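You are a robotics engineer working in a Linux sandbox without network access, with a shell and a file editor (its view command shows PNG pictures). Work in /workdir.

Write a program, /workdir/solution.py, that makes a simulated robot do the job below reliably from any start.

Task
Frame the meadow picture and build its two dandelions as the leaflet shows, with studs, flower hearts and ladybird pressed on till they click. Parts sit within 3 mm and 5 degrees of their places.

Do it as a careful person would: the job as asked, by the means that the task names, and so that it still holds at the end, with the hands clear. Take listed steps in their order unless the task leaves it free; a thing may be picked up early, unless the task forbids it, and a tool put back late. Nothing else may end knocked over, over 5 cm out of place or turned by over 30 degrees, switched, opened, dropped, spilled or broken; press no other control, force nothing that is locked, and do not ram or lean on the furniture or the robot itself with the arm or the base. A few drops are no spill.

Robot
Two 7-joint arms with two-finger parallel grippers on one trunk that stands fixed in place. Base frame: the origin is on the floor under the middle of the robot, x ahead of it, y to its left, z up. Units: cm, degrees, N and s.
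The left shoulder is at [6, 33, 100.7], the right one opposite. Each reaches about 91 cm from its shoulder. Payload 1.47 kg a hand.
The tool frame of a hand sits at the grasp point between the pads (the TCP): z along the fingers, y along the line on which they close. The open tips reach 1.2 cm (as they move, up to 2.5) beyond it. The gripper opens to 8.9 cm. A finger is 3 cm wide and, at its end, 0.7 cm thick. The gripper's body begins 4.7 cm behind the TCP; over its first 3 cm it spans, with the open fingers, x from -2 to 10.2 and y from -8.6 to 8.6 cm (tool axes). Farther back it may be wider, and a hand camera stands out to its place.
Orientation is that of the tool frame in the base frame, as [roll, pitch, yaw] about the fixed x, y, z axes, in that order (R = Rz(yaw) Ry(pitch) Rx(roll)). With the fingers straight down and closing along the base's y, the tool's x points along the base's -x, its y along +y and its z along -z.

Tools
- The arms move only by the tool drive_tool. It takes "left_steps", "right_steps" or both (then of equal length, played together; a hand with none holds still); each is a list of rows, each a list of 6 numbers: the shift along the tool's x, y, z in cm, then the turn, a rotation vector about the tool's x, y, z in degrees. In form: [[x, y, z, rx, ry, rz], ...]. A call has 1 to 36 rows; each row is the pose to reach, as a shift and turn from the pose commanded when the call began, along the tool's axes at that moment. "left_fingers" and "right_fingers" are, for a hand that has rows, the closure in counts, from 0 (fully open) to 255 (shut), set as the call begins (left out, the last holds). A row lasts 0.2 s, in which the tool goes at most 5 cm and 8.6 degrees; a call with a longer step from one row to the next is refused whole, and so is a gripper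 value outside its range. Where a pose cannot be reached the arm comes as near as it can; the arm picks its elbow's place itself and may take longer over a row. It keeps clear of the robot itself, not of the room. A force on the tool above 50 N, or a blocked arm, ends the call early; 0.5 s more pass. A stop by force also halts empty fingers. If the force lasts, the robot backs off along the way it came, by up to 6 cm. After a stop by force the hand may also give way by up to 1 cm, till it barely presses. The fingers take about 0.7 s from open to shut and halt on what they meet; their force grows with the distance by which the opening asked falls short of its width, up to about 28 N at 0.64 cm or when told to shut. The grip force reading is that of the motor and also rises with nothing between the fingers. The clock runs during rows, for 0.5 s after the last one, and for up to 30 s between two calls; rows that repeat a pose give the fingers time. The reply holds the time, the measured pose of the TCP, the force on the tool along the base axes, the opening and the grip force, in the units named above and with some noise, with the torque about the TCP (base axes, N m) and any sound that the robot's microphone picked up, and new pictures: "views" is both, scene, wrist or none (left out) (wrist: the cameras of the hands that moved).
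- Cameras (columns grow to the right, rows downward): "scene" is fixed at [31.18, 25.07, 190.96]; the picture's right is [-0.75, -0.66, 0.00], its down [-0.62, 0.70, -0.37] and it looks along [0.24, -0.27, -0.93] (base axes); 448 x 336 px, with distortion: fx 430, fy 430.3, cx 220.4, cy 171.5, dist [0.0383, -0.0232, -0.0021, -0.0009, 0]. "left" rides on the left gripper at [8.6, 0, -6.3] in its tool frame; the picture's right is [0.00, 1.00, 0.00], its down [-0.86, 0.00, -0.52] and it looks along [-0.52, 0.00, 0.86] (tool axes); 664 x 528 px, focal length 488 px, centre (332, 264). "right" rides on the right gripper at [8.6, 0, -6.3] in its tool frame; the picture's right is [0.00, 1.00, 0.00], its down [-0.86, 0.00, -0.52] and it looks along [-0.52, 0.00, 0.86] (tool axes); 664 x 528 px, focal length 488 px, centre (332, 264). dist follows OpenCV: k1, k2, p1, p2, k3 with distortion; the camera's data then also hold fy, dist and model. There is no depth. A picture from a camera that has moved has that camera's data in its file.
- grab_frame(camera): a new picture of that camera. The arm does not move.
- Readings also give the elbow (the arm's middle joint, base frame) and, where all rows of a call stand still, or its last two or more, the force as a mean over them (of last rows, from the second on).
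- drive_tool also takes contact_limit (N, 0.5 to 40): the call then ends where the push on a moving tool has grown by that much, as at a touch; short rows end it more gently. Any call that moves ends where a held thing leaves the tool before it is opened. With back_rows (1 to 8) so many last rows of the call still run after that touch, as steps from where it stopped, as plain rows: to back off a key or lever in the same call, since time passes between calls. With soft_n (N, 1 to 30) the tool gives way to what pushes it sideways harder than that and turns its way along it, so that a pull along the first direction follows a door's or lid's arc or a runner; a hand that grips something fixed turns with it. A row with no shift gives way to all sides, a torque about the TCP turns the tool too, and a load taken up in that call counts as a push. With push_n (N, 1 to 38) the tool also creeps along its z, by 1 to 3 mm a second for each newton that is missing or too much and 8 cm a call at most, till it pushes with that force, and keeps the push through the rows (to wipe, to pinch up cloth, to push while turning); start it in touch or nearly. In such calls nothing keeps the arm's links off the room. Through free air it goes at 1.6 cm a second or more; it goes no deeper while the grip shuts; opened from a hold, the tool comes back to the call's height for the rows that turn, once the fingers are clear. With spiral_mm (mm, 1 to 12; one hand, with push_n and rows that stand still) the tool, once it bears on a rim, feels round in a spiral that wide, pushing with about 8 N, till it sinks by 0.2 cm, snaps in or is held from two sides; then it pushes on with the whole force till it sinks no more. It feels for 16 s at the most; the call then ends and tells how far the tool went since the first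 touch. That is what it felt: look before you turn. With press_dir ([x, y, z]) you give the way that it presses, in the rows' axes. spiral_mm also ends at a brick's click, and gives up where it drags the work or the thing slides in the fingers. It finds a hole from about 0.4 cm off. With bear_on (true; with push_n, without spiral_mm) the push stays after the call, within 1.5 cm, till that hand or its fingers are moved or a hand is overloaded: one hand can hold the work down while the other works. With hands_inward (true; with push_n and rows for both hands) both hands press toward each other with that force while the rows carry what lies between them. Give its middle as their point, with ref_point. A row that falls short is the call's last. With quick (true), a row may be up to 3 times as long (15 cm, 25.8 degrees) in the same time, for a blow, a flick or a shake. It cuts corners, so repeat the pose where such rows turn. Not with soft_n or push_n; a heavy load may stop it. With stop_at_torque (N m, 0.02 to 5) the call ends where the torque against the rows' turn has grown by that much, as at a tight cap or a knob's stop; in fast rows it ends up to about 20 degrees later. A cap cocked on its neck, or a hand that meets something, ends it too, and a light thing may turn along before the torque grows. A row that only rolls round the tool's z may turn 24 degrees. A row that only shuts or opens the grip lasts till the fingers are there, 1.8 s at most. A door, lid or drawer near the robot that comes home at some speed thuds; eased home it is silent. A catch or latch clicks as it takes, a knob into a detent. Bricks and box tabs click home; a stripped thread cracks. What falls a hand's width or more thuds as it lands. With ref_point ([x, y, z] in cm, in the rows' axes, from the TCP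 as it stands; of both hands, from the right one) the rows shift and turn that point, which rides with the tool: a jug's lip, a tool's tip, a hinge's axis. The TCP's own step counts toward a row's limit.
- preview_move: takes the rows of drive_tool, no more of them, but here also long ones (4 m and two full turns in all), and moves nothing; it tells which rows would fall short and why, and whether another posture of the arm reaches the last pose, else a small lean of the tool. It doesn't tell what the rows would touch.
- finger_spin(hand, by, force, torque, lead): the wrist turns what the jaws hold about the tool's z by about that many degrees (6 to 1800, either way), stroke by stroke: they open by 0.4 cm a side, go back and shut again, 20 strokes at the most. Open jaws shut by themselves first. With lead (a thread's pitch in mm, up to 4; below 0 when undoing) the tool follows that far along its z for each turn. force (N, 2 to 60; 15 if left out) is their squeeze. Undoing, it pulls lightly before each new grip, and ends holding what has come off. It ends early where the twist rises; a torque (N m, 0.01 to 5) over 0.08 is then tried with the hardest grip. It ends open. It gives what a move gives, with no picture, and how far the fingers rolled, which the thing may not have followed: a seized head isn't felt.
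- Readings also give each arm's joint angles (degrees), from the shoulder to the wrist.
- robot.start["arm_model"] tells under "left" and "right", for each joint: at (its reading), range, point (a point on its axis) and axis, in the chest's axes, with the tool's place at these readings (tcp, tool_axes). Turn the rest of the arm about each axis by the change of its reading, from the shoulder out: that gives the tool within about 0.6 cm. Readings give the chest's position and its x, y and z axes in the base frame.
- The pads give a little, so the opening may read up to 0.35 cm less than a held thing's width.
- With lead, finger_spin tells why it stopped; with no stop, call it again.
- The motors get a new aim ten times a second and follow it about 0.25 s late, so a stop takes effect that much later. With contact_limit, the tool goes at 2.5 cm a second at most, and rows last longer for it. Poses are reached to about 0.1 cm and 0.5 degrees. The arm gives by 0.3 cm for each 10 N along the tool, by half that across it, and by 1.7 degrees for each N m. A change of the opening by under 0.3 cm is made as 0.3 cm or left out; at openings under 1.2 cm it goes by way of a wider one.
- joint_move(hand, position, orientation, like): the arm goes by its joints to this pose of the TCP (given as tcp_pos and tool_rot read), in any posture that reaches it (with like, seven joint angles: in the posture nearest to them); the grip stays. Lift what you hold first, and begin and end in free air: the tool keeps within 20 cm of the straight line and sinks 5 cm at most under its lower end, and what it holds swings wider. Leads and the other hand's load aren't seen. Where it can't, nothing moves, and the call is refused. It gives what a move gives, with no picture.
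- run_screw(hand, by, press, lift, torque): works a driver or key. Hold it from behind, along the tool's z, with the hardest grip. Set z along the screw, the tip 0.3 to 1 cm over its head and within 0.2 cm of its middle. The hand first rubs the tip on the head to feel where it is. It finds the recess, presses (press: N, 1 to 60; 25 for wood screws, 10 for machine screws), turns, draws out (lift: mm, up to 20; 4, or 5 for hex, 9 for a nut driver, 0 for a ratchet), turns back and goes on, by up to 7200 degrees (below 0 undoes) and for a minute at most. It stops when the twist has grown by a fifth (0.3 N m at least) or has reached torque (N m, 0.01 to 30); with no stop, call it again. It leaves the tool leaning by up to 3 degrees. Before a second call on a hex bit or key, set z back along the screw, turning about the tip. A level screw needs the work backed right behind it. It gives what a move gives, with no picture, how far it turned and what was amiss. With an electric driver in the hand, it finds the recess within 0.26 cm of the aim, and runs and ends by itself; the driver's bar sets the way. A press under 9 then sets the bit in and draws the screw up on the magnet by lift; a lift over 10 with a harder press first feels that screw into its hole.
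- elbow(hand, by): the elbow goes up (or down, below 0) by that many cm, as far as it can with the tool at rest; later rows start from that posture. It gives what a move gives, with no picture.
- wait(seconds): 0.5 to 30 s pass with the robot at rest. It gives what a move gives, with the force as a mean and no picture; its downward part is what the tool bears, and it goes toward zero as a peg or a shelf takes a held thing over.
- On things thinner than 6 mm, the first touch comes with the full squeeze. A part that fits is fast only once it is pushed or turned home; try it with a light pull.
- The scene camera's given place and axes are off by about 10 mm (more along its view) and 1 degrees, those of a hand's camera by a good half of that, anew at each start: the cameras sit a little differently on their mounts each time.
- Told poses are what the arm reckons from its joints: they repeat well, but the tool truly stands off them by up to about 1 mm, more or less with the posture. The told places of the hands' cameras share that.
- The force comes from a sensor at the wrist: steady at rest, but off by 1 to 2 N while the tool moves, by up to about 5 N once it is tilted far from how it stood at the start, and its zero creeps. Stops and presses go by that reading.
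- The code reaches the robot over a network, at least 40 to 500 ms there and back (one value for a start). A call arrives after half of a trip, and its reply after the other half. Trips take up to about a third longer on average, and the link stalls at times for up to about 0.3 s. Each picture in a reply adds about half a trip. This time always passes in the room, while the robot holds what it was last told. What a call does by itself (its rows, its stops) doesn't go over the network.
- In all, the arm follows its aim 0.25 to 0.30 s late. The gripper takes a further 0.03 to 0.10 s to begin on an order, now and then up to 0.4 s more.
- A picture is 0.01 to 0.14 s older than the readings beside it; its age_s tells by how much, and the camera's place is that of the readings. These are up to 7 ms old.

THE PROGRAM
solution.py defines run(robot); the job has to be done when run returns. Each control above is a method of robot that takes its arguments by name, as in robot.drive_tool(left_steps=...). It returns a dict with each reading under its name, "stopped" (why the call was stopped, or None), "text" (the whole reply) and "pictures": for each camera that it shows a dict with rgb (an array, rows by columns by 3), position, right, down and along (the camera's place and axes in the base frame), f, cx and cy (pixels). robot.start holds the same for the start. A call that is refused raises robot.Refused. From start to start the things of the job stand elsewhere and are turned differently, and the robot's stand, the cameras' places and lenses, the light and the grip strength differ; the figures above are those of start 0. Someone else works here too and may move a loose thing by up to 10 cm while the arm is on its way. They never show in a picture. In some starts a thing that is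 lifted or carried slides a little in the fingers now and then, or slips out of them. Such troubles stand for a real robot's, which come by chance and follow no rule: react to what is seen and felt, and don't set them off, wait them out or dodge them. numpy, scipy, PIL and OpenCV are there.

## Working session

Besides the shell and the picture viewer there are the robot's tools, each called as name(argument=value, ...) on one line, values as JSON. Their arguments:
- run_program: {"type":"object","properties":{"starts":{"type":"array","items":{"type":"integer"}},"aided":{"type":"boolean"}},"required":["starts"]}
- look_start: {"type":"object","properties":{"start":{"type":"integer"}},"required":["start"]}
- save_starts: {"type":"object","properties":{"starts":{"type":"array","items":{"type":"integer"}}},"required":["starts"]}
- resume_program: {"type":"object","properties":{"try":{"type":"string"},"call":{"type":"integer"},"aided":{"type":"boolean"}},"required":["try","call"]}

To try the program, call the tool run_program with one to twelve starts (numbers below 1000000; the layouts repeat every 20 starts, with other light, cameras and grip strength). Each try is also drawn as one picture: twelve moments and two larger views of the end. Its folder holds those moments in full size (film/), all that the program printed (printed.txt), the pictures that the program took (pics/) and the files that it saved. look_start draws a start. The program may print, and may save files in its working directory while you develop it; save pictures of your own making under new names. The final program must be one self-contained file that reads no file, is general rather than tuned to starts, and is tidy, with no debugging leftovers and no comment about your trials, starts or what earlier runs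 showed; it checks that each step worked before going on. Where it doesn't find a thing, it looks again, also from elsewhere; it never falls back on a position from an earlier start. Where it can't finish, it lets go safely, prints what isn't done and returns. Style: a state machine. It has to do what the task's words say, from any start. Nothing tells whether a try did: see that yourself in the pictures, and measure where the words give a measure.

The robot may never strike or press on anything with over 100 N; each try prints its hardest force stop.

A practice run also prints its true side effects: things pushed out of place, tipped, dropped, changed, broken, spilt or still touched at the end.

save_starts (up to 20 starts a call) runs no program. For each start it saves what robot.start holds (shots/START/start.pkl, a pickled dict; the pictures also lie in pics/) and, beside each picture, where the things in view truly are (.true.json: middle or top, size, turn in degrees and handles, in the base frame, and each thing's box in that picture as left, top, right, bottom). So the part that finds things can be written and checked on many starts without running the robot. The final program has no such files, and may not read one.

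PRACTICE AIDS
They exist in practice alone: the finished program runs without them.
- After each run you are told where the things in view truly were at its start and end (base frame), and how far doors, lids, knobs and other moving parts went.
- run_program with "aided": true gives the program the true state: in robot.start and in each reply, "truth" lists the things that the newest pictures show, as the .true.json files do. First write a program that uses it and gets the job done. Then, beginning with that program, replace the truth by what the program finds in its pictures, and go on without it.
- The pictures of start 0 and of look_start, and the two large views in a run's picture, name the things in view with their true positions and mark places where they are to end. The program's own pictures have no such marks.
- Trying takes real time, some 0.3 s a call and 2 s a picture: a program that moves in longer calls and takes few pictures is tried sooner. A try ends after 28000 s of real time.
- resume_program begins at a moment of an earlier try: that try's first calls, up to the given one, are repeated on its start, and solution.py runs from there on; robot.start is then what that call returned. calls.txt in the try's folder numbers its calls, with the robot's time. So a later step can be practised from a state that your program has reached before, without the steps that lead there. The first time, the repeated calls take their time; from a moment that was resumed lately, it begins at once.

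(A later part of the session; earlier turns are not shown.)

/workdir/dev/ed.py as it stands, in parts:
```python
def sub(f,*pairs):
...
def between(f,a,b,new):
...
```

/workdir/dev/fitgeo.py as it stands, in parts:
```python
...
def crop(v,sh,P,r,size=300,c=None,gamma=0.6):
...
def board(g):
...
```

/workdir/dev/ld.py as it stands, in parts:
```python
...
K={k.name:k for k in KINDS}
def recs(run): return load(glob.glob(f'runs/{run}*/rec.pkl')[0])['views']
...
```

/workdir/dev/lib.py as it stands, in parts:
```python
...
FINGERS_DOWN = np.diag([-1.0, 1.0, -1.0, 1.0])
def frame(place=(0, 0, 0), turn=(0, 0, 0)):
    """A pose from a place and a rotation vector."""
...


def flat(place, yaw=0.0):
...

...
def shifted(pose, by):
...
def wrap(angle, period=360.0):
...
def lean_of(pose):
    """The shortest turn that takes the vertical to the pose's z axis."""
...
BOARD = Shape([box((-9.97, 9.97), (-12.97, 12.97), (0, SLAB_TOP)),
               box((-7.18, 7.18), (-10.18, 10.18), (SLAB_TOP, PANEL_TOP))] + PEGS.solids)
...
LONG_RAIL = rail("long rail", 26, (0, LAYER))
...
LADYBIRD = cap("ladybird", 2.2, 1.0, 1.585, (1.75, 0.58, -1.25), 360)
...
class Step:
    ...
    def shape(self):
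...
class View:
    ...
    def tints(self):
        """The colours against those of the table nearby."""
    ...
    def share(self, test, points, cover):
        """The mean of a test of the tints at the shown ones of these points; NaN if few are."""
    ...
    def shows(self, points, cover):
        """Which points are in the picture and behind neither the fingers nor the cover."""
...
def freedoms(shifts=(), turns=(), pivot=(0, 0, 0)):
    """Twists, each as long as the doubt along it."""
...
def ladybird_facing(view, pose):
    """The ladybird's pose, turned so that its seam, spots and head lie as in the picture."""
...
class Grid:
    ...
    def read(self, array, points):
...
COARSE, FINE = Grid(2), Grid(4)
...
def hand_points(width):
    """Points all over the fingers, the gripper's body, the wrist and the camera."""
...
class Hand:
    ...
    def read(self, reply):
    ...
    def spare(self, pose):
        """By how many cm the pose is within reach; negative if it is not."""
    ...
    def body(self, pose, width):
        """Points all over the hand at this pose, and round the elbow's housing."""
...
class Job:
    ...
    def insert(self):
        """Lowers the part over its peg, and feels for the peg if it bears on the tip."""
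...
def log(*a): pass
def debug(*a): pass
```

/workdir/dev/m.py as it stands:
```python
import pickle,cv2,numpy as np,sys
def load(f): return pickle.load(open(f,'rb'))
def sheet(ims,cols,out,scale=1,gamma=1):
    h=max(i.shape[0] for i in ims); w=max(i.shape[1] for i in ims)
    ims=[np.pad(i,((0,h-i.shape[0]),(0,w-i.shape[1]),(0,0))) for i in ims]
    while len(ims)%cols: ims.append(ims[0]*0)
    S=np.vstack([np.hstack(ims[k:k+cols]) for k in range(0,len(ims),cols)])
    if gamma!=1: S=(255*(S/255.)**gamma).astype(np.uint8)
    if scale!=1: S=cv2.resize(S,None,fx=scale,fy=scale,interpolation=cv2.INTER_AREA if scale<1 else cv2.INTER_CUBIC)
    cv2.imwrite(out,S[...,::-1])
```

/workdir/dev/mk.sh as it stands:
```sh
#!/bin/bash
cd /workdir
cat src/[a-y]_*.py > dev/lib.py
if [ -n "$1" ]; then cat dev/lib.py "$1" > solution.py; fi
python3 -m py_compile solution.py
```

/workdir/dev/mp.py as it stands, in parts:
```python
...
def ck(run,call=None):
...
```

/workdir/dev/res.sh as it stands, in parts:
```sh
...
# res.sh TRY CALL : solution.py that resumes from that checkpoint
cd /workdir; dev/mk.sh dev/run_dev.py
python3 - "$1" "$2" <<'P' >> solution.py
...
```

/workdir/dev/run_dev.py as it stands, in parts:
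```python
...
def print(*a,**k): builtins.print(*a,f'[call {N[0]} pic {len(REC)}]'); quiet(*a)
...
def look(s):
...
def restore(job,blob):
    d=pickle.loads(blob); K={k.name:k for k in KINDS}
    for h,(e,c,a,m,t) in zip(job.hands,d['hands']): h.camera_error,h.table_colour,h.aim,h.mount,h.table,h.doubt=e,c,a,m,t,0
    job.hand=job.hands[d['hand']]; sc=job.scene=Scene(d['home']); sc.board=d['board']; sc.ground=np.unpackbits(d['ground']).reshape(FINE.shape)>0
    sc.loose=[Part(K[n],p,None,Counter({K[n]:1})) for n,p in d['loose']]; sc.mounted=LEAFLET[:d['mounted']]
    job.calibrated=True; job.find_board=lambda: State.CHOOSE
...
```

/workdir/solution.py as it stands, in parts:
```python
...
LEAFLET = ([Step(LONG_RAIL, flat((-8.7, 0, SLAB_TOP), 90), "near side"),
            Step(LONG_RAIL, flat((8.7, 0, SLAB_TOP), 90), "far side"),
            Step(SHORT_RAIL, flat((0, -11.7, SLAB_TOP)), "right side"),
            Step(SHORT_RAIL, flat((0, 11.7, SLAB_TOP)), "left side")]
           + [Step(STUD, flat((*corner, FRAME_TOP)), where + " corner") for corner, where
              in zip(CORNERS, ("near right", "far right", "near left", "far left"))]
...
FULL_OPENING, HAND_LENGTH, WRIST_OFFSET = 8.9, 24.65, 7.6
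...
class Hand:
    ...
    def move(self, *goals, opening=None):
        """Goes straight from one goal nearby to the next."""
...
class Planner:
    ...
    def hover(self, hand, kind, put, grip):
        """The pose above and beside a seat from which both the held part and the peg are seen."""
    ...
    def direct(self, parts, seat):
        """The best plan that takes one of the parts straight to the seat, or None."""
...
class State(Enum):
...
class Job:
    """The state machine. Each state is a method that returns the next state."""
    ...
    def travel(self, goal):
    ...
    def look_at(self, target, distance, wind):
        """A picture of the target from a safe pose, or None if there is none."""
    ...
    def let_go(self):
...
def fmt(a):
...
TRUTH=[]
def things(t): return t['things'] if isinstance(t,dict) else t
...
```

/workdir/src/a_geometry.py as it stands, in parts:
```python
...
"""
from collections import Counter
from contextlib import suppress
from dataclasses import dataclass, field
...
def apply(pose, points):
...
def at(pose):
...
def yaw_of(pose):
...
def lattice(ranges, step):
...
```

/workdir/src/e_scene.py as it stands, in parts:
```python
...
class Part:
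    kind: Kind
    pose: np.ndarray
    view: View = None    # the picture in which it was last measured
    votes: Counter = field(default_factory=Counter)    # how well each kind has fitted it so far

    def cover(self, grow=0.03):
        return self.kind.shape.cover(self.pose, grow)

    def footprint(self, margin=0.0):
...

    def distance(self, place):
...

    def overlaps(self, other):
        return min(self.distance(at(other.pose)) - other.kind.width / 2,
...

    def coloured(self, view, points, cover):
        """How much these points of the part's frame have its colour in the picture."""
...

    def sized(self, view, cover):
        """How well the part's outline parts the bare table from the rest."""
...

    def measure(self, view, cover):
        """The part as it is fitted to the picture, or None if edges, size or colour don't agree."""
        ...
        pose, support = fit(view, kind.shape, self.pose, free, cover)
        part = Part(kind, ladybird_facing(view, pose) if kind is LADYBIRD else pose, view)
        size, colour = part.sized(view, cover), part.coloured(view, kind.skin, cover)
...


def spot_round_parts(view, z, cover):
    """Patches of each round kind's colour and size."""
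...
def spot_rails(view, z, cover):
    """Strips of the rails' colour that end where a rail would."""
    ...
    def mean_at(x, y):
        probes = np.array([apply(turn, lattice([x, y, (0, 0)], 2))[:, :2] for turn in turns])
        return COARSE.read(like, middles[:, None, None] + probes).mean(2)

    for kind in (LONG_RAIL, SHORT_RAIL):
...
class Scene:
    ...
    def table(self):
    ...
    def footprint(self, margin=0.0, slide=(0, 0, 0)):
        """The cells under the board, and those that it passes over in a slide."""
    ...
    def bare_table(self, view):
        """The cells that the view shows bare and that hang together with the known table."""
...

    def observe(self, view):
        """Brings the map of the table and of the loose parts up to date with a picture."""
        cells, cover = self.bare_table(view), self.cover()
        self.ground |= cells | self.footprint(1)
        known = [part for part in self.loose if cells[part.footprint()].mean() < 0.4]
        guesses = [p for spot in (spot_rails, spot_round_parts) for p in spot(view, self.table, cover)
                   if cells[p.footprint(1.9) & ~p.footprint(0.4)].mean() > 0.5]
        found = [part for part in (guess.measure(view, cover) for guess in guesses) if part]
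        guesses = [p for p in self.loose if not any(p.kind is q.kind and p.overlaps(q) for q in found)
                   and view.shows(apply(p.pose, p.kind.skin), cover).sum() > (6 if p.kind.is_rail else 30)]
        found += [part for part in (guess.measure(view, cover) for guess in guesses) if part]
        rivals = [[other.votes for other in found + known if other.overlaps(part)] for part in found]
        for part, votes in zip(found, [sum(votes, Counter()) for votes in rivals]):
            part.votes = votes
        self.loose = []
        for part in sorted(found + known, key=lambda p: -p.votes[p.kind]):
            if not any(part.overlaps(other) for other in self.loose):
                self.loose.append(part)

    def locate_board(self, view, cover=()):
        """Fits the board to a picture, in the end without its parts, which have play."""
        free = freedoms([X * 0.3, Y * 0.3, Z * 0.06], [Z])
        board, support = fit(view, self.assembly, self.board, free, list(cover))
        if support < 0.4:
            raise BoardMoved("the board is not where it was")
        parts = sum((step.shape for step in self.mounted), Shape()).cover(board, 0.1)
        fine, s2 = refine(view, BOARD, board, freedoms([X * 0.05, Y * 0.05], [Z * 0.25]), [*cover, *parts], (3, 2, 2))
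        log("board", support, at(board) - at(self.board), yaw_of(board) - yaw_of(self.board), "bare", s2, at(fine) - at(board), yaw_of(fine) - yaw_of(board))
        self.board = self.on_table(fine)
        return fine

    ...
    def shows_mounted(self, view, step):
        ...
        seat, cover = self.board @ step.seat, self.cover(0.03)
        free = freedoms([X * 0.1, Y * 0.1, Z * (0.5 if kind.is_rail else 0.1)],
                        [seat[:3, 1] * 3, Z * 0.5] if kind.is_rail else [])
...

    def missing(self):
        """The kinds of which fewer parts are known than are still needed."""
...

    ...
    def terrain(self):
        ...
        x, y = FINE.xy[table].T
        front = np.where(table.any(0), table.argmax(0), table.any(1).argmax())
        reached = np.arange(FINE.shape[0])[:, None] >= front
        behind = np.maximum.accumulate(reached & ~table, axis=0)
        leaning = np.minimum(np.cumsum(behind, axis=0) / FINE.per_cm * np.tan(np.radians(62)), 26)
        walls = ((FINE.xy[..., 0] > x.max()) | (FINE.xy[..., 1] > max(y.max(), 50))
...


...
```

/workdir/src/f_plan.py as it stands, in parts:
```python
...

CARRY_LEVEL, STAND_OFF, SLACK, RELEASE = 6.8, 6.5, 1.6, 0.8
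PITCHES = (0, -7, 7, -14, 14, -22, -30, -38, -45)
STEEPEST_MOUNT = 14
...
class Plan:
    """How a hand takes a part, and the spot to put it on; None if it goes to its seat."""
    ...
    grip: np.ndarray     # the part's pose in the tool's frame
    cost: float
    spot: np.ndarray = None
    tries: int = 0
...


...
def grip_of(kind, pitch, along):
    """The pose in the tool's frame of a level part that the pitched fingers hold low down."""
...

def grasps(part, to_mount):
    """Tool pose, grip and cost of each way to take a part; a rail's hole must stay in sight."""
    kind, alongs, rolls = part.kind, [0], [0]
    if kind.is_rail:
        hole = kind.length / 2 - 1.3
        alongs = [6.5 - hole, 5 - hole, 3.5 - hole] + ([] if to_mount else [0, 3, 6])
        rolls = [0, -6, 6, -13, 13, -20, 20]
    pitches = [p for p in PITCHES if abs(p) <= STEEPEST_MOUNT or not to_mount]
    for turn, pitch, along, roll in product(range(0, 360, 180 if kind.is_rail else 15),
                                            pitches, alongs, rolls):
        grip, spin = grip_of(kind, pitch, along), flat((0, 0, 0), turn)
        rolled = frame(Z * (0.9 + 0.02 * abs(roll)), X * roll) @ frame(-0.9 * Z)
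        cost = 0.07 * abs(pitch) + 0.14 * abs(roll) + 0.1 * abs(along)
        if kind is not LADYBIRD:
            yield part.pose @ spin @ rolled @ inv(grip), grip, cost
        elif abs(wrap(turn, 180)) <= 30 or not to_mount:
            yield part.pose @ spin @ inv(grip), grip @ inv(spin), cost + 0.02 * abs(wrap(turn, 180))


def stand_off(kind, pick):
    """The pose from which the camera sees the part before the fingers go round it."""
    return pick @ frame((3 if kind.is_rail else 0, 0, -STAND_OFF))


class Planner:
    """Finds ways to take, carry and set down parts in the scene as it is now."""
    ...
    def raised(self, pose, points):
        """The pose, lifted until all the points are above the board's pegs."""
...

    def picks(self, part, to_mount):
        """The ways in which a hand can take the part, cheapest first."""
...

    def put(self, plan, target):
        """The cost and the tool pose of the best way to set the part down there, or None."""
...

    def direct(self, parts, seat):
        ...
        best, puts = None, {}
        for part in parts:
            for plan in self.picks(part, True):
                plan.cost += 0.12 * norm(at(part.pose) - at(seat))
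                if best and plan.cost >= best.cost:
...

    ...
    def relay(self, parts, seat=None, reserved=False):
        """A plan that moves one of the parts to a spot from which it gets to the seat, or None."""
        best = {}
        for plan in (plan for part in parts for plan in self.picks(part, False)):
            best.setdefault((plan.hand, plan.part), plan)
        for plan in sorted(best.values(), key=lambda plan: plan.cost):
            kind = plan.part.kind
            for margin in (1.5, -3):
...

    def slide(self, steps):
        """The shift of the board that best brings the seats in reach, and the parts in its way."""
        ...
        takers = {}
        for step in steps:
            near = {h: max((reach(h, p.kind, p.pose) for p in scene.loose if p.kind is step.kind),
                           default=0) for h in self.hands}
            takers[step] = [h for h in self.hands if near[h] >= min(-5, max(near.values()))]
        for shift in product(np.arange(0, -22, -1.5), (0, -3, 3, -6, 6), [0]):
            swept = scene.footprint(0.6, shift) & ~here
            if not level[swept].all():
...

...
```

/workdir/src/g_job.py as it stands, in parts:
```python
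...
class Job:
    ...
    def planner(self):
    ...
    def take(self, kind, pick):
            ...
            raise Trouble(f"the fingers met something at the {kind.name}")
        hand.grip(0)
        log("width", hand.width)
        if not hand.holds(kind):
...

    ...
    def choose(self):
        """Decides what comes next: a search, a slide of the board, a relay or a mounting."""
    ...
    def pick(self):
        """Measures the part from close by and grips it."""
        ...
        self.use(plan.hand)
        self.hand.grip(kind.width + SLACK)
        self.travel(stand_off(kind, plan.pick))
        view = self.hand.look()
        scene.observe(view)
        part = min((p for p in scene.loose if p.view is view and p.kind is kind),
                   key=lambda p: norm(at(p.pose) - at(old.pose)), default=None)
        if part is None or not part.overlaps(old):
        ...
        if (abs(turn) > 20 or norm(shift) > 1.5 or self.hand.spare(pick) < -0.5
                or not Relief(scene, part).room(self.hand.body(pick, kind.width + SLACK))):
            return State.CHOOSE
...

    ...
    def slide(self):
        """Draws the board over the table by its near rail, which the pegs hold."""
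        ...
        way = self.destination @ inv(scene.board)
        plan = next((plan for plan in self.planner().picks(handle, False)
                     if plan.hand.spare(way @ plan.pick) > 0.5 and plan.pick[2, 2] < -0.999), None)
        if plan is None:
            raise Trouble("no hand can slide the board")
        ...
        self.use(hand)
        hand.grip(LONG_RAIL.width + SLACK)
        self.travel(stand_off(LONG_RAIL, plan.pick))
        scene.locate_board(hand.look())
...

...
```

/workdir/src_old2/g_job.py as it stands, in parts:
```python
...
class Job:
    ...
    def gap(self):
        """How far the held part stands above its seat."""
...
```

View /workdir/v/s1.png

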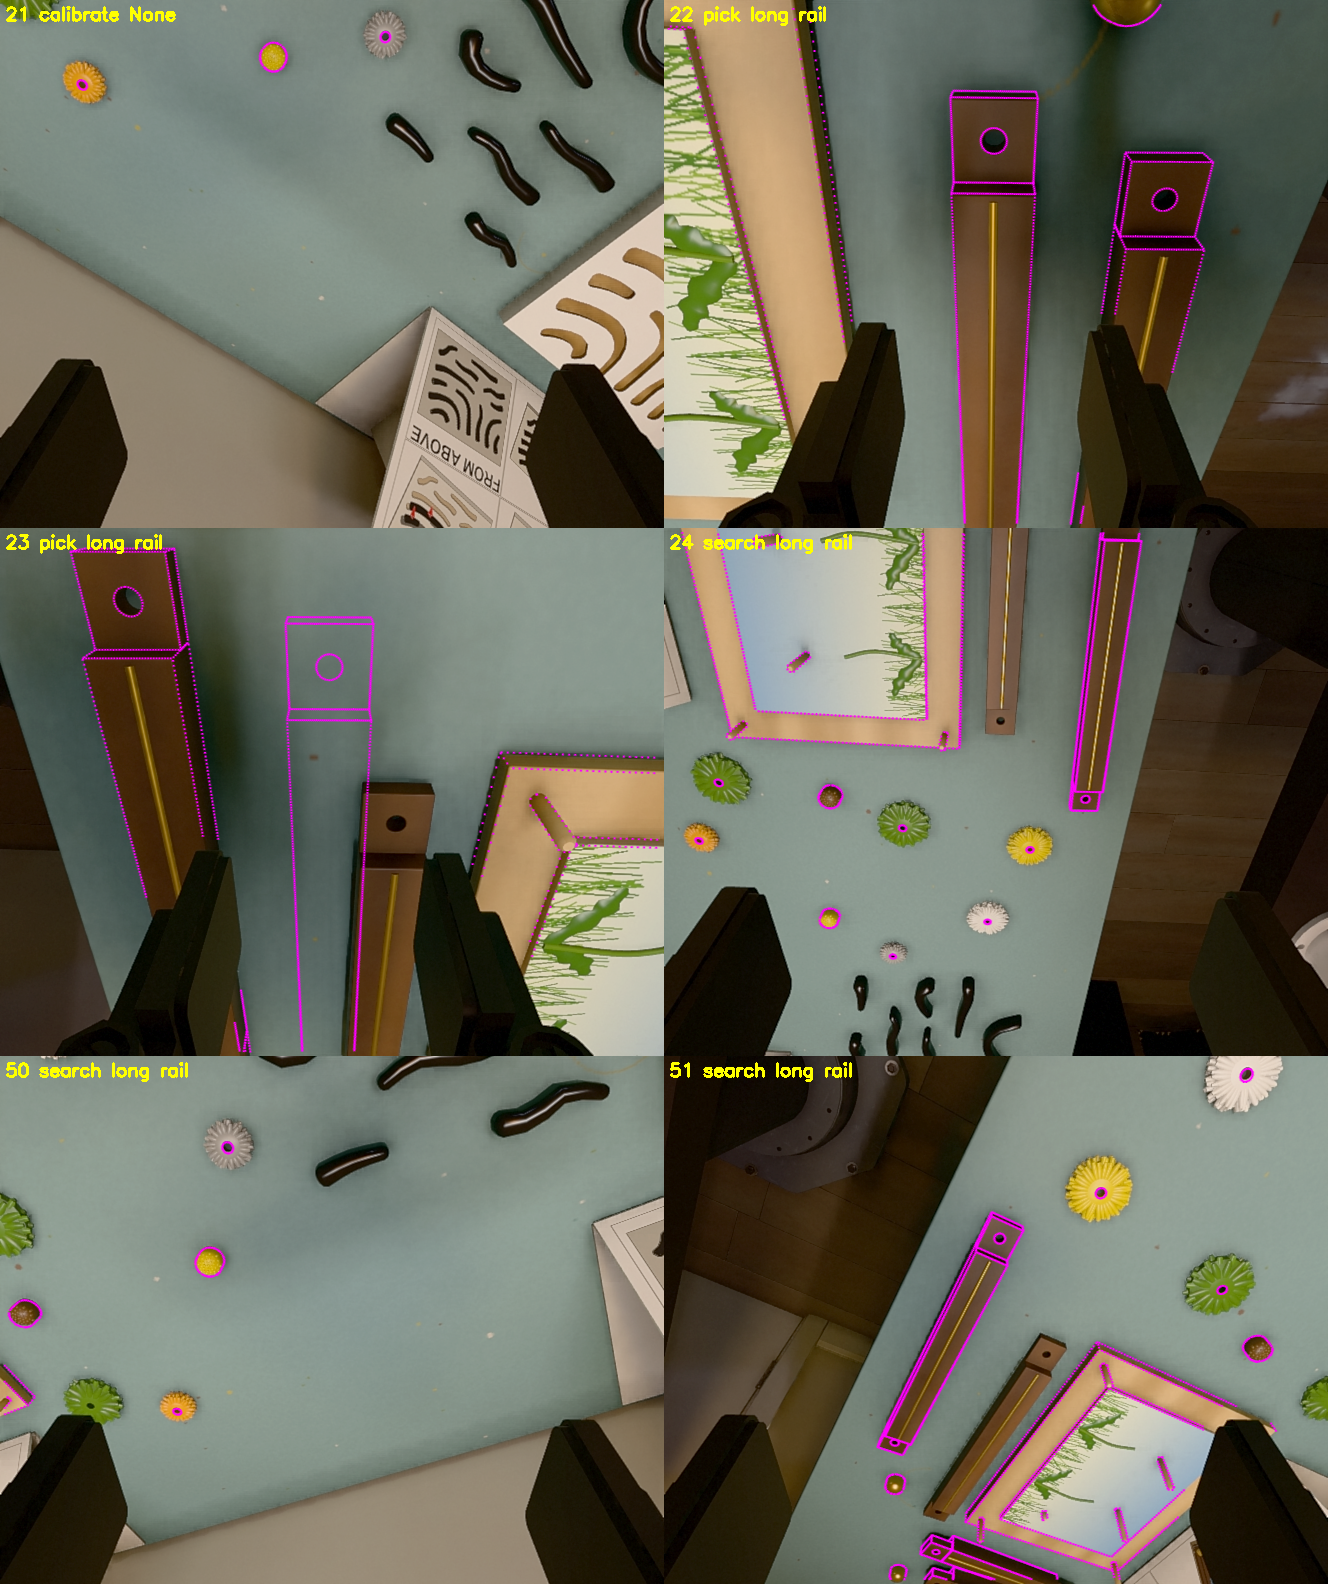

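```bash
cd /workdir; cat dev/ed.py; rm -rf src_old3; cp -r src src_old3; cat > /tmp/e1.py <<'E'
import sys; sys.path.insert(0,'dev')
from ed import *
sub('src/a_geometry.py',
("from collections import Counter\n","from bisect import insort\nfrom collections import Counter\n"))
sub('src/e_scene.py',
("    view: View = None    # the picture in which it was last measured\n",""),
("""        part = Part(kind, ladybird_facing(view, pose) if kind is LADYBIRD else pose, view)""",
 """        part = Part(kind, ladybird_facing(view, pose) if kind is LADYBIRD else pose)"""),
('''    def sized(self, view, cover):''','''    def striped(self, view, cover):
        """Whether a rail shows the gilt strip of its upper side."""
        half, top = self.kind.length / 2 - 3.5, self.kind.height
        lines = [apply(self.pose, lattice([(-half, half), (y, y), (top, top)], 0.5))
                 for y in (-0.65, -0.1, 0, 0.1, 0.65)]
        light = [view.share(lambda tints: tints[..., 2], line, cover) for line in lines]
        log("strip", max(light[1:4]) - max(light[0], light[4]))
        return max(light[1:4]) - max(light[0], light[4]) > 0.17

    def sized(self, view, cover):'''),
("""        probes = np.array([apply(turn, lattice([x, y, (0, 0)], 2))[:, :2] for turn in turns])
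        return COARSE.read(like, middles[:, None, None] + probes).mean(2)
""","""        probes = lattice([x, y, (0, 0)], 2)
        return np.transpose([COARSE.read(like, middles[:, None] + apply(turn, probes)[:, :2]).mean(1)
                             for turn in turns])
"""))
between('src/e_scene.py','    def observe(self, view):','    def locate_board(','''    def observe(self, view):
        """Brings the map of the table and of the loose parts up to date; gives the parts seen."""
        cells, cover = self.bare_table(view), self.cover()
        self.ground |= cells | self.footprint(1)
        known = [part for part in self.loose if cells[part.footprint()].mean() < 0.4]
        taken = self.footprint(1.5) | np.any([part.footprint(0.5) for part in known], axis=0)

        def amid_table(guess):
            around = guess.footprint(1.9) & ~guess.footprint(0.4)
            return cells[around].sum() > max(0.45 * (around & ~taken).sum(), 0.2 * around.sum())

        def measured(guesses):
            parts = (guess.measure(view, cover + [c for p in known if not p.overlaps(guess) for c in p.cover()])
                     for guess in guesses)
            return [part for part in parts if part]

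        found = measured(filter(amid_table, [*spot_rails(view, self.table, cover),
                                             *spot_round_parts(view, self.table, cover)]))
        found += measured(p for p in self.loose if not any(p.kind is q.kind and p.overlaps(q) for q in found)
                          and view.shows(apply(p.pose, p.kind.skin), cover).sum() > (6 if p.kind.is_rail else 30))
        rivals = [[other.votes for other in found + known if other.overlaps(part)] for part in found]
        for part, votes in zip(found, [sum(votes, Counter()) for votes in rivals]):
            part.votes = votes
        self.loose = []
        for part in sorted(found + known, key=lambda p: -p.votes[p.kind]):
            if not any(part.overlaps(other) for other in self.loose):
                self.loose.append(part)
        return [part for part in found if part in self.loose]

''')
between('src/e_scene.py','        free = freedoms([X * 0.1, Y * 0.1, Z * (0.5 if kind.is_rail','    def missing(','''        free = freedoms([X * 0.06, Y * 0.06], [Z * 0.2]) if kind.is_rail else freedoms(np.eye(3) * 0.1)
        pose, support = (fit if kind.clicks else refine)(view, kind.shape, seat, free, cover, (3, 2, 2))
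        part = Part(kind, pose)
        log("check", str(step), support, norm(at(pose) - at(seat)), part.coloured(view, kind.skin, cover))
        debug(view, [(kind.shape, pose), (self.assembly, self.board)], kind.shape.cover(pose))
        if kind.is_rail:
            return support > 0.6 and part.striped(view, cover)
        if not kind.clicks:
            return support > 0.7 or part.coloured(view, kind.skin, cover) > 0.2
        turn = yaw_of(inv(seat) @ ladybird_facing(view, pose)) if kind is LADYBIRD else 0
        return support > 0.5 and norm(at(pose) - at(seat)) < 0.45 and abs(turn) < 3.5

''')
sub('src/e_scene.py',
("""        front = np.where(table.any(0), table.argmax(0), table.any(1).argmax())
        reached = np.arange(FINE.shape[0])[:, None] >= front
        behind = np.maximum.accumulate(reached & ~table, axis=0)
""","""        reached = np.arange(FINE.shape[0])[:, None] >= np.median(table.argmax(0)[table.any(0)]) + 4 * FINE.per_cm
        behind = np.maximum.accumulate(reached & ~table, axis=0)
"""))
E
python3 /tmp/e1.py
```

```text
def sub(f,*pairs):
    s=open(f).read()
    for a,b in pairs:
        assert s.count(a)==1,(f,a,s.count(a))
        s=s.replace(a,b)
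    open(f,'w').write(s)
def between(f,a,b,new):
    s=open(f).read(); i=s.index(a); j=s.index(b,i+1) if b else len(s)
    open(f,'w').write(s[:i]+new+s[j:])
```

```bash
cd /workdir; cat > /tmp/e2.py <<'E'
import sys; sys.path.insert(0,'dev')
from ed import *
sub('src/f_plan.py',
("""CARRY_LEVEL, STAND_OFF, SLACK, RELEASE = 6.8, 6.5, 1.6, 0.8
""","""CARRY_LEVEL, STAND_OFF, RELEASE, SQUEEZE = 6.8, 6.5, 0.8, 1.0
"""),
("""    cost: float
    spot""","""    opening: float
    cost: float
    spot"""))
between('src/f_plan.py','def grasps(part','def stand_off(','''def grasps(part, to_mount):
    """Cost, tool pose, grip and opening of each way to take a part."""
    kind = part.kind
    pitches = [pitch for pitch in PITCHES if abs(pitch) <= STEEPEST_MOUNT or not to_mount]
    if kind.is_rail:
        hole = kind.length / 2 - 1.3
        alongs = [6.5 - hole, 5 - hole, 3.5 - hole] + ([] if to_mount else [0, 3, 6])
        rolls = [0] if to_mount else [0, -6, 6, -13, 13, -20, 20]
        grips = [(0.07 * abs(pitch) + 0.14 * abs(roll) + 0.1 * abs(along) + 3 * rise,
                  grip_of(kind, pitch, along) @ frame(Z * 0.9, X * roll)
                  @ frame(-Z * (0.9 + rise + 0.02 * abs(roll))))
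                 for pitch, along, roll, rise in product(pitches, alongs, rolls, (0, 0.4))]
    else:
        grips = [(0.07 * abs(pitch), grip_of(kind, pitch, 0)) for pitch in pitches]
        grips += [(1.3, grip_of(kind, 0, along)) for along in (-0.9, 0.9)]
    for turn in range(0, 360, 180 if kind.is_rail else 15):
        spin = flat((0, 0, 0), turn)
        askew = abs(wrap(turn, 180)) * (kind is LADYBIRD)
        for (cost, grip), slack in product(grips, (1.6, 0.7)):
            if askew <= 30 or not to_mount:
                yield (cost + 0.02 * askew + 1.5 * (1.6 - slack), part.pose @ spin @ inv(grip),
                       grip @ inv(spin) if kind is LADYBIRD else grip, kind.width + slack)


''')
between('src/f_plan.py','    def picks(self','    def put(self','''    def picks(self, part, hand, to_mount):
        """The ways in which the hand can take the part, cheapest first."""
        plans, relief = [], self.relief(part)
        for cost, tool, grip, opening in sorted(grasps(part, to_mount), key=lambda way: way[0]):
            while plans and plans[0].cost <= cost:
                yield plans.pop(0)
            outward = flat((0, 0, 0), hand.outward(at(tool)))[:3, 0]
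            if tool[2, 2] > -0.95 and tool[:3, 2] @ outward < 0.6 * norm(tool[:2, 2]):
                continue
            back = stand_off(part.kind, tool)
            if all(hand.spare(pose) > 0 for pose in (tool, back, self.raised(tool, hand_points(0)))):
                room = min(relief.room(hand.body(pose, opening))
                           for pose in (tool, back, tool @ frame(-2 * Z)))
                cost += (3 - room) ** 2 * 0.3 + 0.2 * (hand is not self.working)
                cost += 0.001 * abs(hand.wind(tool) - 180)
                cost += 0.7 * sum(hand is other and abs(hand.wind(tool) - wind) < 25
                                  for other, wind in self.failures)
                if room:
                    insort(plans, Plan(hand, part, tool, grip, opening, cost), key=lambda p: p.cost)
        yield from plans

''')
sub('src/f_plan.py',
("""        for part in parts:
            for plan in self.picks(part, True):
""","""        for part, hand in product(parts, self.hands):
            for plan in self.picks(part, hand, True):
"""),
("""        best = {}
        for plan in (plan for part in parts for plan in self.picks(part, False)):
            best.setdefault((plan.hand, plan.part), plan)
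        for plan in sorted(best.values(), key=lambda plan: plan.cost):
""","""        plans = (next(self.picks(part, hand, False), None) for part in parts for hand in self.hands)
        for plan in sorted(filter(None, plans), key=lambda plan: plan.cost):
"""),
("    def slide(self, steps):","    def slide(self, steps, stuck=()):"),
("""        for shift in product(np.arange(0, -22, -1.5), (0, -3, 3, -6, 6), [0]):
""","""        for shift in product(np.arange(4.5, -22, -1.5), (0, -3, 3, -6, 6), [0]):
"""),
("""            for step in steps:
                seat = shifted(scene.board, shift) @ step.seat
""","""            board = shifted(scene.board, shift)
            cost += sum(np.interp(part.gap(board), (1.5, 3.5), (12 if part in stuck else 0.5, 0))
                        for part in scene.loose if part not in blockers)
            for step in steps:
                seat = board @ step.seat
"""))
sub('src/e_scene.py',
('''    def overlaps(self, other):''','''    def gap(self, board):
        """About how far the part lies from the board."""
        points = apply(inv(board) @ self.pose, self.kind.skin)
        return (np.abs(points) - BOARD.points.max(0))[:, :2].max(1).min()

    def overlaps(self, other):'''))
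sub('src/g_job.py',
("        hand.grip(0)\n        log(\"width\"","        hand.grip(kind.width - SQUEEZE)\n        log(\"width\""),
("        self.hand.grip(kind.width + SLACK)\n","        self.hand.grip(plan.opening)\n"),
("""        view = self.hand.look()
        scene.observe(view)
        part = min((p for p in scene.loose if p.view is view and p.kind is kind),
""","""        part = min((p for p in scene.observe(self.hand.look()) if p.kind is kind),
"""),
("self.hand.body(pick, kind.width + SLACK)","self.hand.body(pick, plan.opening)"),
("""        plan = next((plan for plan in self.planner().picks(handle, False)
                     if plan.hand.spare(way @ plan.pick) > 0.5 and plan.pick[2, 2] < -0.999), None)
""","""        plans = (next((plan for plan in self.planner().picks(handle, hand, False)
                       if hand.spare(way @ plan.pick) > 0.5 and plan.pick[2, 2] < -0.999), None)
                 for hand in self.hands)
        plan = min(filter(None, plans), key=lambda plan: plan.cost, default=None)
"""),
("        hand.grip(LONG_RAIL.width + SLACK)\n","        hand.grip(plan.opening)\n"))
sub('dev/run_dev.py',("Part(K[n],p,None,Counter({K[n]:1}))","Part(K[n],p,Counter({K[n]:1}))"))
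E
python3 /tmp/e2.py; dev/mk.sh dev/run_dev.py; python3 --version; cat > /tmp/t.py <<'E'
import sys; sys.path.insert(0,'/workdir/dev')
from mp import *
for a in ('023_start12','023_start15','023_start9:225','023_start9:242','023_start13:65'):
    try: job=ck(*a.split(':'))
    except Exception as e: print(a,e); continue
    t=time.time(); s=job.choose(); p=job.plan
    print(a,s,p and (p.part.kind.name,p.hand.name,round(p.cost,2),p.opening,norm(lean_of(p.pick@FINGERS_DOWN)).round(),p.spot is not None and at(p.spot)),job.destination is not None and at(job.destination)-at(job.scene.board),round(time.time()-t,1))
E
python3 /tmp/t.py
```

```text
Python 3.13.15
023_start12 State.PICK ('calyx', 'left', np.float64(2.65), 7.1, np.float64(0.0), False) False 0.5
023_start15 State.PICK ('brown heart', 'left', np.float64(2.99), 3.6, np.float64(0.0), False) False 0.2
023_start9:225 State.PICK ('short rail', 'right', np.float64(3.15), 4.2, np.float64(0.0), False) False 0.5
023_start9:242 State.PICK ('short rail', 'right', np.float64(4.9), 3.3, np.float64(0.0), False) False 0.6
023_start13:65 [Errno 2] No such file or directory: 'runs/023_start13/ck_65.pkl'
```

```bash
cd /workdir; cat dev/res.sh; grep "^PICK\|^SLIDE" runs/023_start14/log.txt | cut -c1-120; ls runs/023_start14/ck*| tr '\n' ' '; python3 - <<'E'
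import sys; sys.path.insert(0,'/workdir/dev')
from ld import *
d=load('/workdir/runs/023_start8/rec.pkl'); print(d['truth'][30][1][:3] if isinstance(d['truth'][30][1],list) else d['truth'][30][1])
s=load('shots/0/start.pkl'); print(s['arm_model']['right']['range'],s['arm_model']['left']['range'])
E
```

```text
#!/bin/bash
# res.sh TRY CALL : solution.py that resumes from that checkpoint
cd /workdir; dev/mk.sh dev/run_dev.py
python3 - "$1" "$2" <<'P' >> solution.py
import sys,glob
t,c=sys.argv[1:]; st=t.split('_')[1]
print('RESUME=',(int(c),open(f'runs/{t}/ck_{c}.pkl','rb').read(),open(sorted(glob.glob(f'runs/*_{st}/start.pkl'))[0],'rb').read()))
P
PICK long rail [48.4 -0.7] left wind 305 lean 0 cost 1.6 spot None | call 65 pic 21 t 200 real 482
PICK long rail [42.4  3.6] right wind 220 lean 0 cost 4.7 spot None | call 83 pic 25 t 261 real 521
PICK: the long rail is not where it was
PICK long rail [44.6 10.6] right wind 44 lean 0 cost 4.6 spot None | call 117 pic 31 t 368 real 596
PICK short rail [ 61.4 -16.1] right wind 159 lean 0 cost 1.0 spot None | call 141 pic 35 t 440 real 634
PICK short rail [ 60.4 -28. ] right wind 179 lean 0 cost 5.5 spot None | call 158 pic 39 t 491 real 668
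PICK stud [ 41.2 -15.8] right wind 199 lean 0 cost 1.9 spot None | call 177 pic 43 t 543 real 697
PICK stud [ 39.7 -19.9] right wind 174 lean 0 cost 4.2 spot None | call 198 pic 47 t 596 real 727
PICK stud [37.5 -7.5] right wind 186 lean 0 cost 3.4 spot None | call 220 pic 51 t 649 real 757
PICK stud [ 42.1 -39.4] right wind 190 lean 0 cost 0.3 spot [ 42. -19.] | call 243 pic 55 t 705 real 791
PICK stud [ 42. -19.] left wind 190 lean 0 cost 5.7 spot None | call 262 pic 57 t 755 real 814
PICK calyx [44.3 27.5] left wind 173 lean 0 cost 3.4 spot None | call 290 pic 61 t 817 real 847
PICK calyx [62.  38.4] left wind 174 lean 0 cost 4.8 spot None | call 307 pic 64 t 860 real 868
PICK yellow wide ring [69.4 24.6] left wind 173 lean 0 cost 2.3 spot None | call 324 pic 67 t 902 real 890
PICK white wide ring [43.2 38.6] left wind 186 lean 0 cost 5.5 spot None | call 340 pic 70 t 944 real 913
PICK orange small ring [85.5 27. ] left wind 184 lean 30 cost 2.4 spot [74. 27.] | call 358 pic 73 t 988 real 935
PICK orange small ring [74.1 27. ] left wind 215 lean 0 cost 2.8 spot None | call 375 pic 75 t 1029 real 952
PICK grey small ring [77.1 31.8] left wind 181 lean 7 cost 4.8 spot None | call 390 pic 78 t 1064 real 972
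PICK yellow heart [60.1 21.4] left wind 177 lean 0 cost 2.2 spot None | call 407 pic 81 t 1100 real 990
PICK brown heart [35.5 23.8] left wind 107 lean 0 cost 6.2 spot None | call 427 pic 85 t 1145 real 1019
PICK ladybird [ 46.8 -19.8] left wind 257 lean 0 cost 2.7 spot None | call 450 pic 89 t 1194 real 1048
PICK ladybird [ 46.8 -19.8] left wind 257 lean 0 cost 2.6 spot None | call 454 pic 90 t 1204 real 1052
runs/023_start14/ck_117.pkl runs/023_start14/ck_141.pkl runs/023_start14/ck_158.pkl runs/023_start14/ck_177.pkl runs/023_start14/ck_198.pkl runs/023_start14/ck_220.pkl runs/023_start14/ck_243.pkl runs/023_start14/ck_262.pkl runs/023_start14/ck_290.pkl runs/023_start14/ck_307.pkl runs/023_start14/ck_324.pkl runs/023_start14/ck_340.pkl runs/023_start14/ck_358.pkl runs/023_start14/ck_375.pkl runs/023_start14/ck_390.pkl runs/023_start14/ck_407.pkl runs/023_start14/ck_427.pkl runs/023_start14/ck_450.pkl runs/023_start14/ck_454.pkl runs/023_start14/ck_476.pkl runs/023_start14/ck_65.pkl runs/023_start14/ck_83.pkl runs/023_start14/ck_95.pkl [{'name': 'long frame rail', 'centre': [70.4, 1.5, 76.1], 'size': [26.0, 2.6, 1.8], 'yaw': -90.0, 'tilt': 0, 'foot_top_z': [75.2, 77.0]}, {'name': 'short frame rail', 'centre': [61.8, -12.9, 81.6], 'size': [20.0, 2.6, 1.8], 'yaw': 0.0, 'tilt': 0, 'foot_top_z': [80.7, 82.6]}, {'name': 'long frame rail', 'centre': [53.0, 1.5, 76.1], 'size': [26.0, 2.6, 1.8], 'yaw': -90.0, 'tilt': 0, 'foot_top_z': [75.2, 77.0]}]
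[[-175.0, 175.0], [-116.0, 118.0], [-175.0, 175.0], [-3.0, 181.0], [-175.0, 175.0], [-95.0, 178.0], [-175.0, 175.0]] [[-175.0, 175.0], [-116.0, 118.0], [-175.0, 175.0], [-3.0, 181.0], [-175.0, 175.0], [-95.0, 178.0], [-175.0, 175.0]]
```

```bash
cd /workdir; cat > dev/drop.py <<'E'

def _choose(job):
    rng=np.random.default_rng(SEED); sc=job.scene
    for part in sorted(sc.loose,key=lambda p:(p.kind.is_rail,rng.random())):
        if not WANT(part.kind): continue
        try:
            steps=[s for s in LEAFLET if s.kind is part.kind]; step=steps[rng.integers(len(steps))]
            part=min((p for p in sc.loose if p.kind is part.kind),key=lambda p:norm(at(p.pose)-at(part.pose)))
            pl=job.planner(); job.plan=pl.direct([part],sc.board@step.seat)
            if not job.plan: print('no plan',part.kind.name); continue
            job.now='pick'
            if Job.pick(job) is not State.ALIGN: continue
            plan,hand=job.plan,job.hand; pl=job.planner(); put=pl.put(plan,sc.board@step.seat)[1]
            hov=pl.hover(hand,part.kind,put,plan.grip); job.travel(hov)
            u=rng.uniform(-1,1); hand.move(shifted(hov,(at(put)-at(hov))*(1,1,0)*u+np.r_[rng.normal(size=2)*.4,0]))
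            hand.grip(hand.width+1.5); job.holding=False; job.now='lost'; job.plan=plan
            hand.grip(FULL_OPENING); w=hand.wind(hand.pose); below=np.r_[at(hand.pose)[:2],sc.table+1]
            for dw in (0,90 if w<180 else -90): job.look_at(below,part.kind.length+24,w+dw)
            nm={'long rail':'long','short rail':'short','stud':'stud'}.get(part.kind.name,part.kind.name.split()[0])
            print(part.kind.name,'u %.1f'%u,'below',fmt(below-at(sc.board)),[(t['name'],fmt(t['centre']-at(sc.board)),t['tilt']) for t in things(TRUTH[-1][1]) if nm in t['name'] and (t['tilt'] or norm(t['centre']-below)<9)])
        except Trouble as e: print('trouble',e); job.let_go()
    return State.DONE
Job.choose=_choose
verdict=lambda *a:None
E
dev/res.sh 023_start14 177; cat dev/drop.py >> solution.py; echo "SEED=1; WANT=lambda k:True" >> solution.py
```

```text
(no output)
```

resume_program(try="023_start14", call=177, aided=true)

```text
start 14: the program ran to its end; ended at 980 s after 233 calls; force stops 0; side effects: none; picture: runs/024_start14/film.png
truly, at the start (base frame, cm): long frame rail middle [42.4, 3.6, 74.9], turned -92.0 degrees; short frame rail middle [61.5, -16.2, 74.9], turned -4.0 degrees; long frame rail middle [48.4, -0.7, 74.9], turned -89.0 degrees; short frame rail middle [60.4, -28.0, 74.9], turned 4.0 degrees; calyx middle [44.3, 27.5, 74.4], turned -14.0 degrees; wide petal ring middle [69.5, 24.6, 74.4], turned -120.0 degrees; small petal ring middle [85.5, 27.0, 74.4], turned -160.0 degrees; calyx middle [62.0, 38.5, 74.4], turned 49.0 degrees; wide petal ring middle [43.2, 38.6, 74.4], turned 132.0 degrees; small petal ring middle [77.1, 31.8, 74.4], turned 149.0 degrees; corner stud middle [37.5, -7.5, 74.7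], turned -150.0 degrees; corner stud middle [39.7, -19.9, 74.7], turned 58.0 degrees; corner stud middle [42.1, -39.5, 74.7], turned 74.0 degrees; corner stud middle [41.2, -15.8, 74.7], turned 153.0 degrees; flower heart middle [60.1, 21.4, 74.7], turned 143.0 degrees; flower heart middle [35.6, 23.8, 74.7], turned 165.0 degrees
truly, at the end (base frame, cm): long frame rail middle [70.4, 1.6, 76.1], turned -90.0 degrees; short frame rail middle [61.7, -10.2, 76.1], turned 0.0 degrees; long frame rail middle [53.0, 1.6, 76.1], turned -90.0 degrees; short frame rail middle [61.7, 13.3, 76.1], turned -180.0 degrees; calyx middle [60.8, 6.7, 76.1], turned -45.0 degrees; wide petal ring middle [57.3, 8.0, 76.8], turned -126.0 degrees; calyx middle [59.5, 1.4, 76.1], turned 10.0 degrees; wide petal ring middle [63.6, -0.5, 77.9], turned 65.0 degrees; small petal ring middle [65.3, 2.2, 77.4], turned -172.0 degrees; corner stud middle [52.3, -9.0, 78.0], turned -145.0 degrees; corner stud middle [48.4, 12.1, 74.8], turned 109.0 degrees; corner stud middle [70.9, -13.0, 74.9], turned 113.0 degrees; corner stud middle [69.5, 14.1, 77.7], turned 173.0 degrees; flower heart middle [62.2, 7.5, 77.3], turned 134.0 degrees; flower heart middle [67.9, -7.0, 76.7], turned -155.0 degrees; ladybird button middle [58.1, -7.1, 76.5], turned -92.0 degrees
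white wide ring u 0.6 below [1.94, -2.26, 1.0] [] [call 200 pic 3]
stud u -0.2 below [7.85, 12.59, 1.0] [('corner stud', '[7.78, 12.62, 3.68]', 0)] [call 218 pic 6]
stud u 0.5 below [-9.25, -10.9, 1.0] [('corner stud', '[-9.42, -10.48, 3.98]', 28)] [call 235 pic 9]
no plan orange small ring [call 235 pic 9]
calyx u 0.9 below [1.31, 5.32, 1.0] [('calyx', '[0.88, 5.52, 4.28]', 58)] [call 253 pic 12]
ladybird u -0.4 below [-3.57, -8.51, 1.0] [] [call 271 pic 15]
yellow heart u -0.8 below [0.25, 5.93, 1.0] [] [call 287 pic 18]
brown heart u 0.2 below [2.49, -2.74, 1.0] [] [call 306 pic 21]
calyx u 0.1 below [0.07, -1.62, 1.0] [('calyx', '[-0.92, 5.22, 2.08]', 0), ('calyx', '[-2.22, -0.08, 2.08]', 0)] [call 325 pic 24]
stud u 0.7 below [8.32, -11.92, 1.0] [('corner stud', '[-9.42, -10.48, 3.98]', 28), ('corner stud', '[9.18, -14.48, 0.88]', 86)] [call 349 pic 27]
stud u 0.7 below [-8.99, 11.5, 1.0] [('corner stud', '[-9.42, -10.48, 3.98]', 28), ('corner stud', '[-13.32, 10.62, 0.78]', 135), ('corner stud', '[9.18, -14.48, 0.88]', 86)] [call 368 pic 30]
grey small ring u 0.5 below [1.89, -2.3, 1.0] [] [call 393 pic 33]
yellow wide ring u 0.4 below [1.05, 5.61, 1.0] [] [call 410 pic 36]
END calls 410 pics 36 t 979.9 real 303 [call 410 pic 36]
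```

```bash
cd /workdir; cat > dev/crop.py <<'E'
# crop.py RUN half i j ... : centre crops
from ld import *
R=recs(sys.argv[1]); h=int(sys.argv[2]); ims=[]
for k in map(int,sys.argv[3:]):
    im=(255*(R[k]['rgb']/255.)**.8).astype(np.uint8)[max(0,235-h):235+h,332-h:332+h]; im=cv2.resize(im,(400,400),interpolation=cv2.INTER_CUBIC)
    cv2.putText(im,f"{k} {R[k]['kind']}",(5,20),0,.6,(255,0,255),2); ims.append(im)
while len(ims)%4: ims.append(ims[0]*0)
cv2.imwrite('v/s1.png',np.vstack([np.hstack(ims[i:i+4]) for i in range(0,len(ims),4)])[...,::-1])
E
python3 dev/crop.py 024_start14 150 1 5 8 11 14 17 20 23 26 29 32 35
```

```text
(no output)
```

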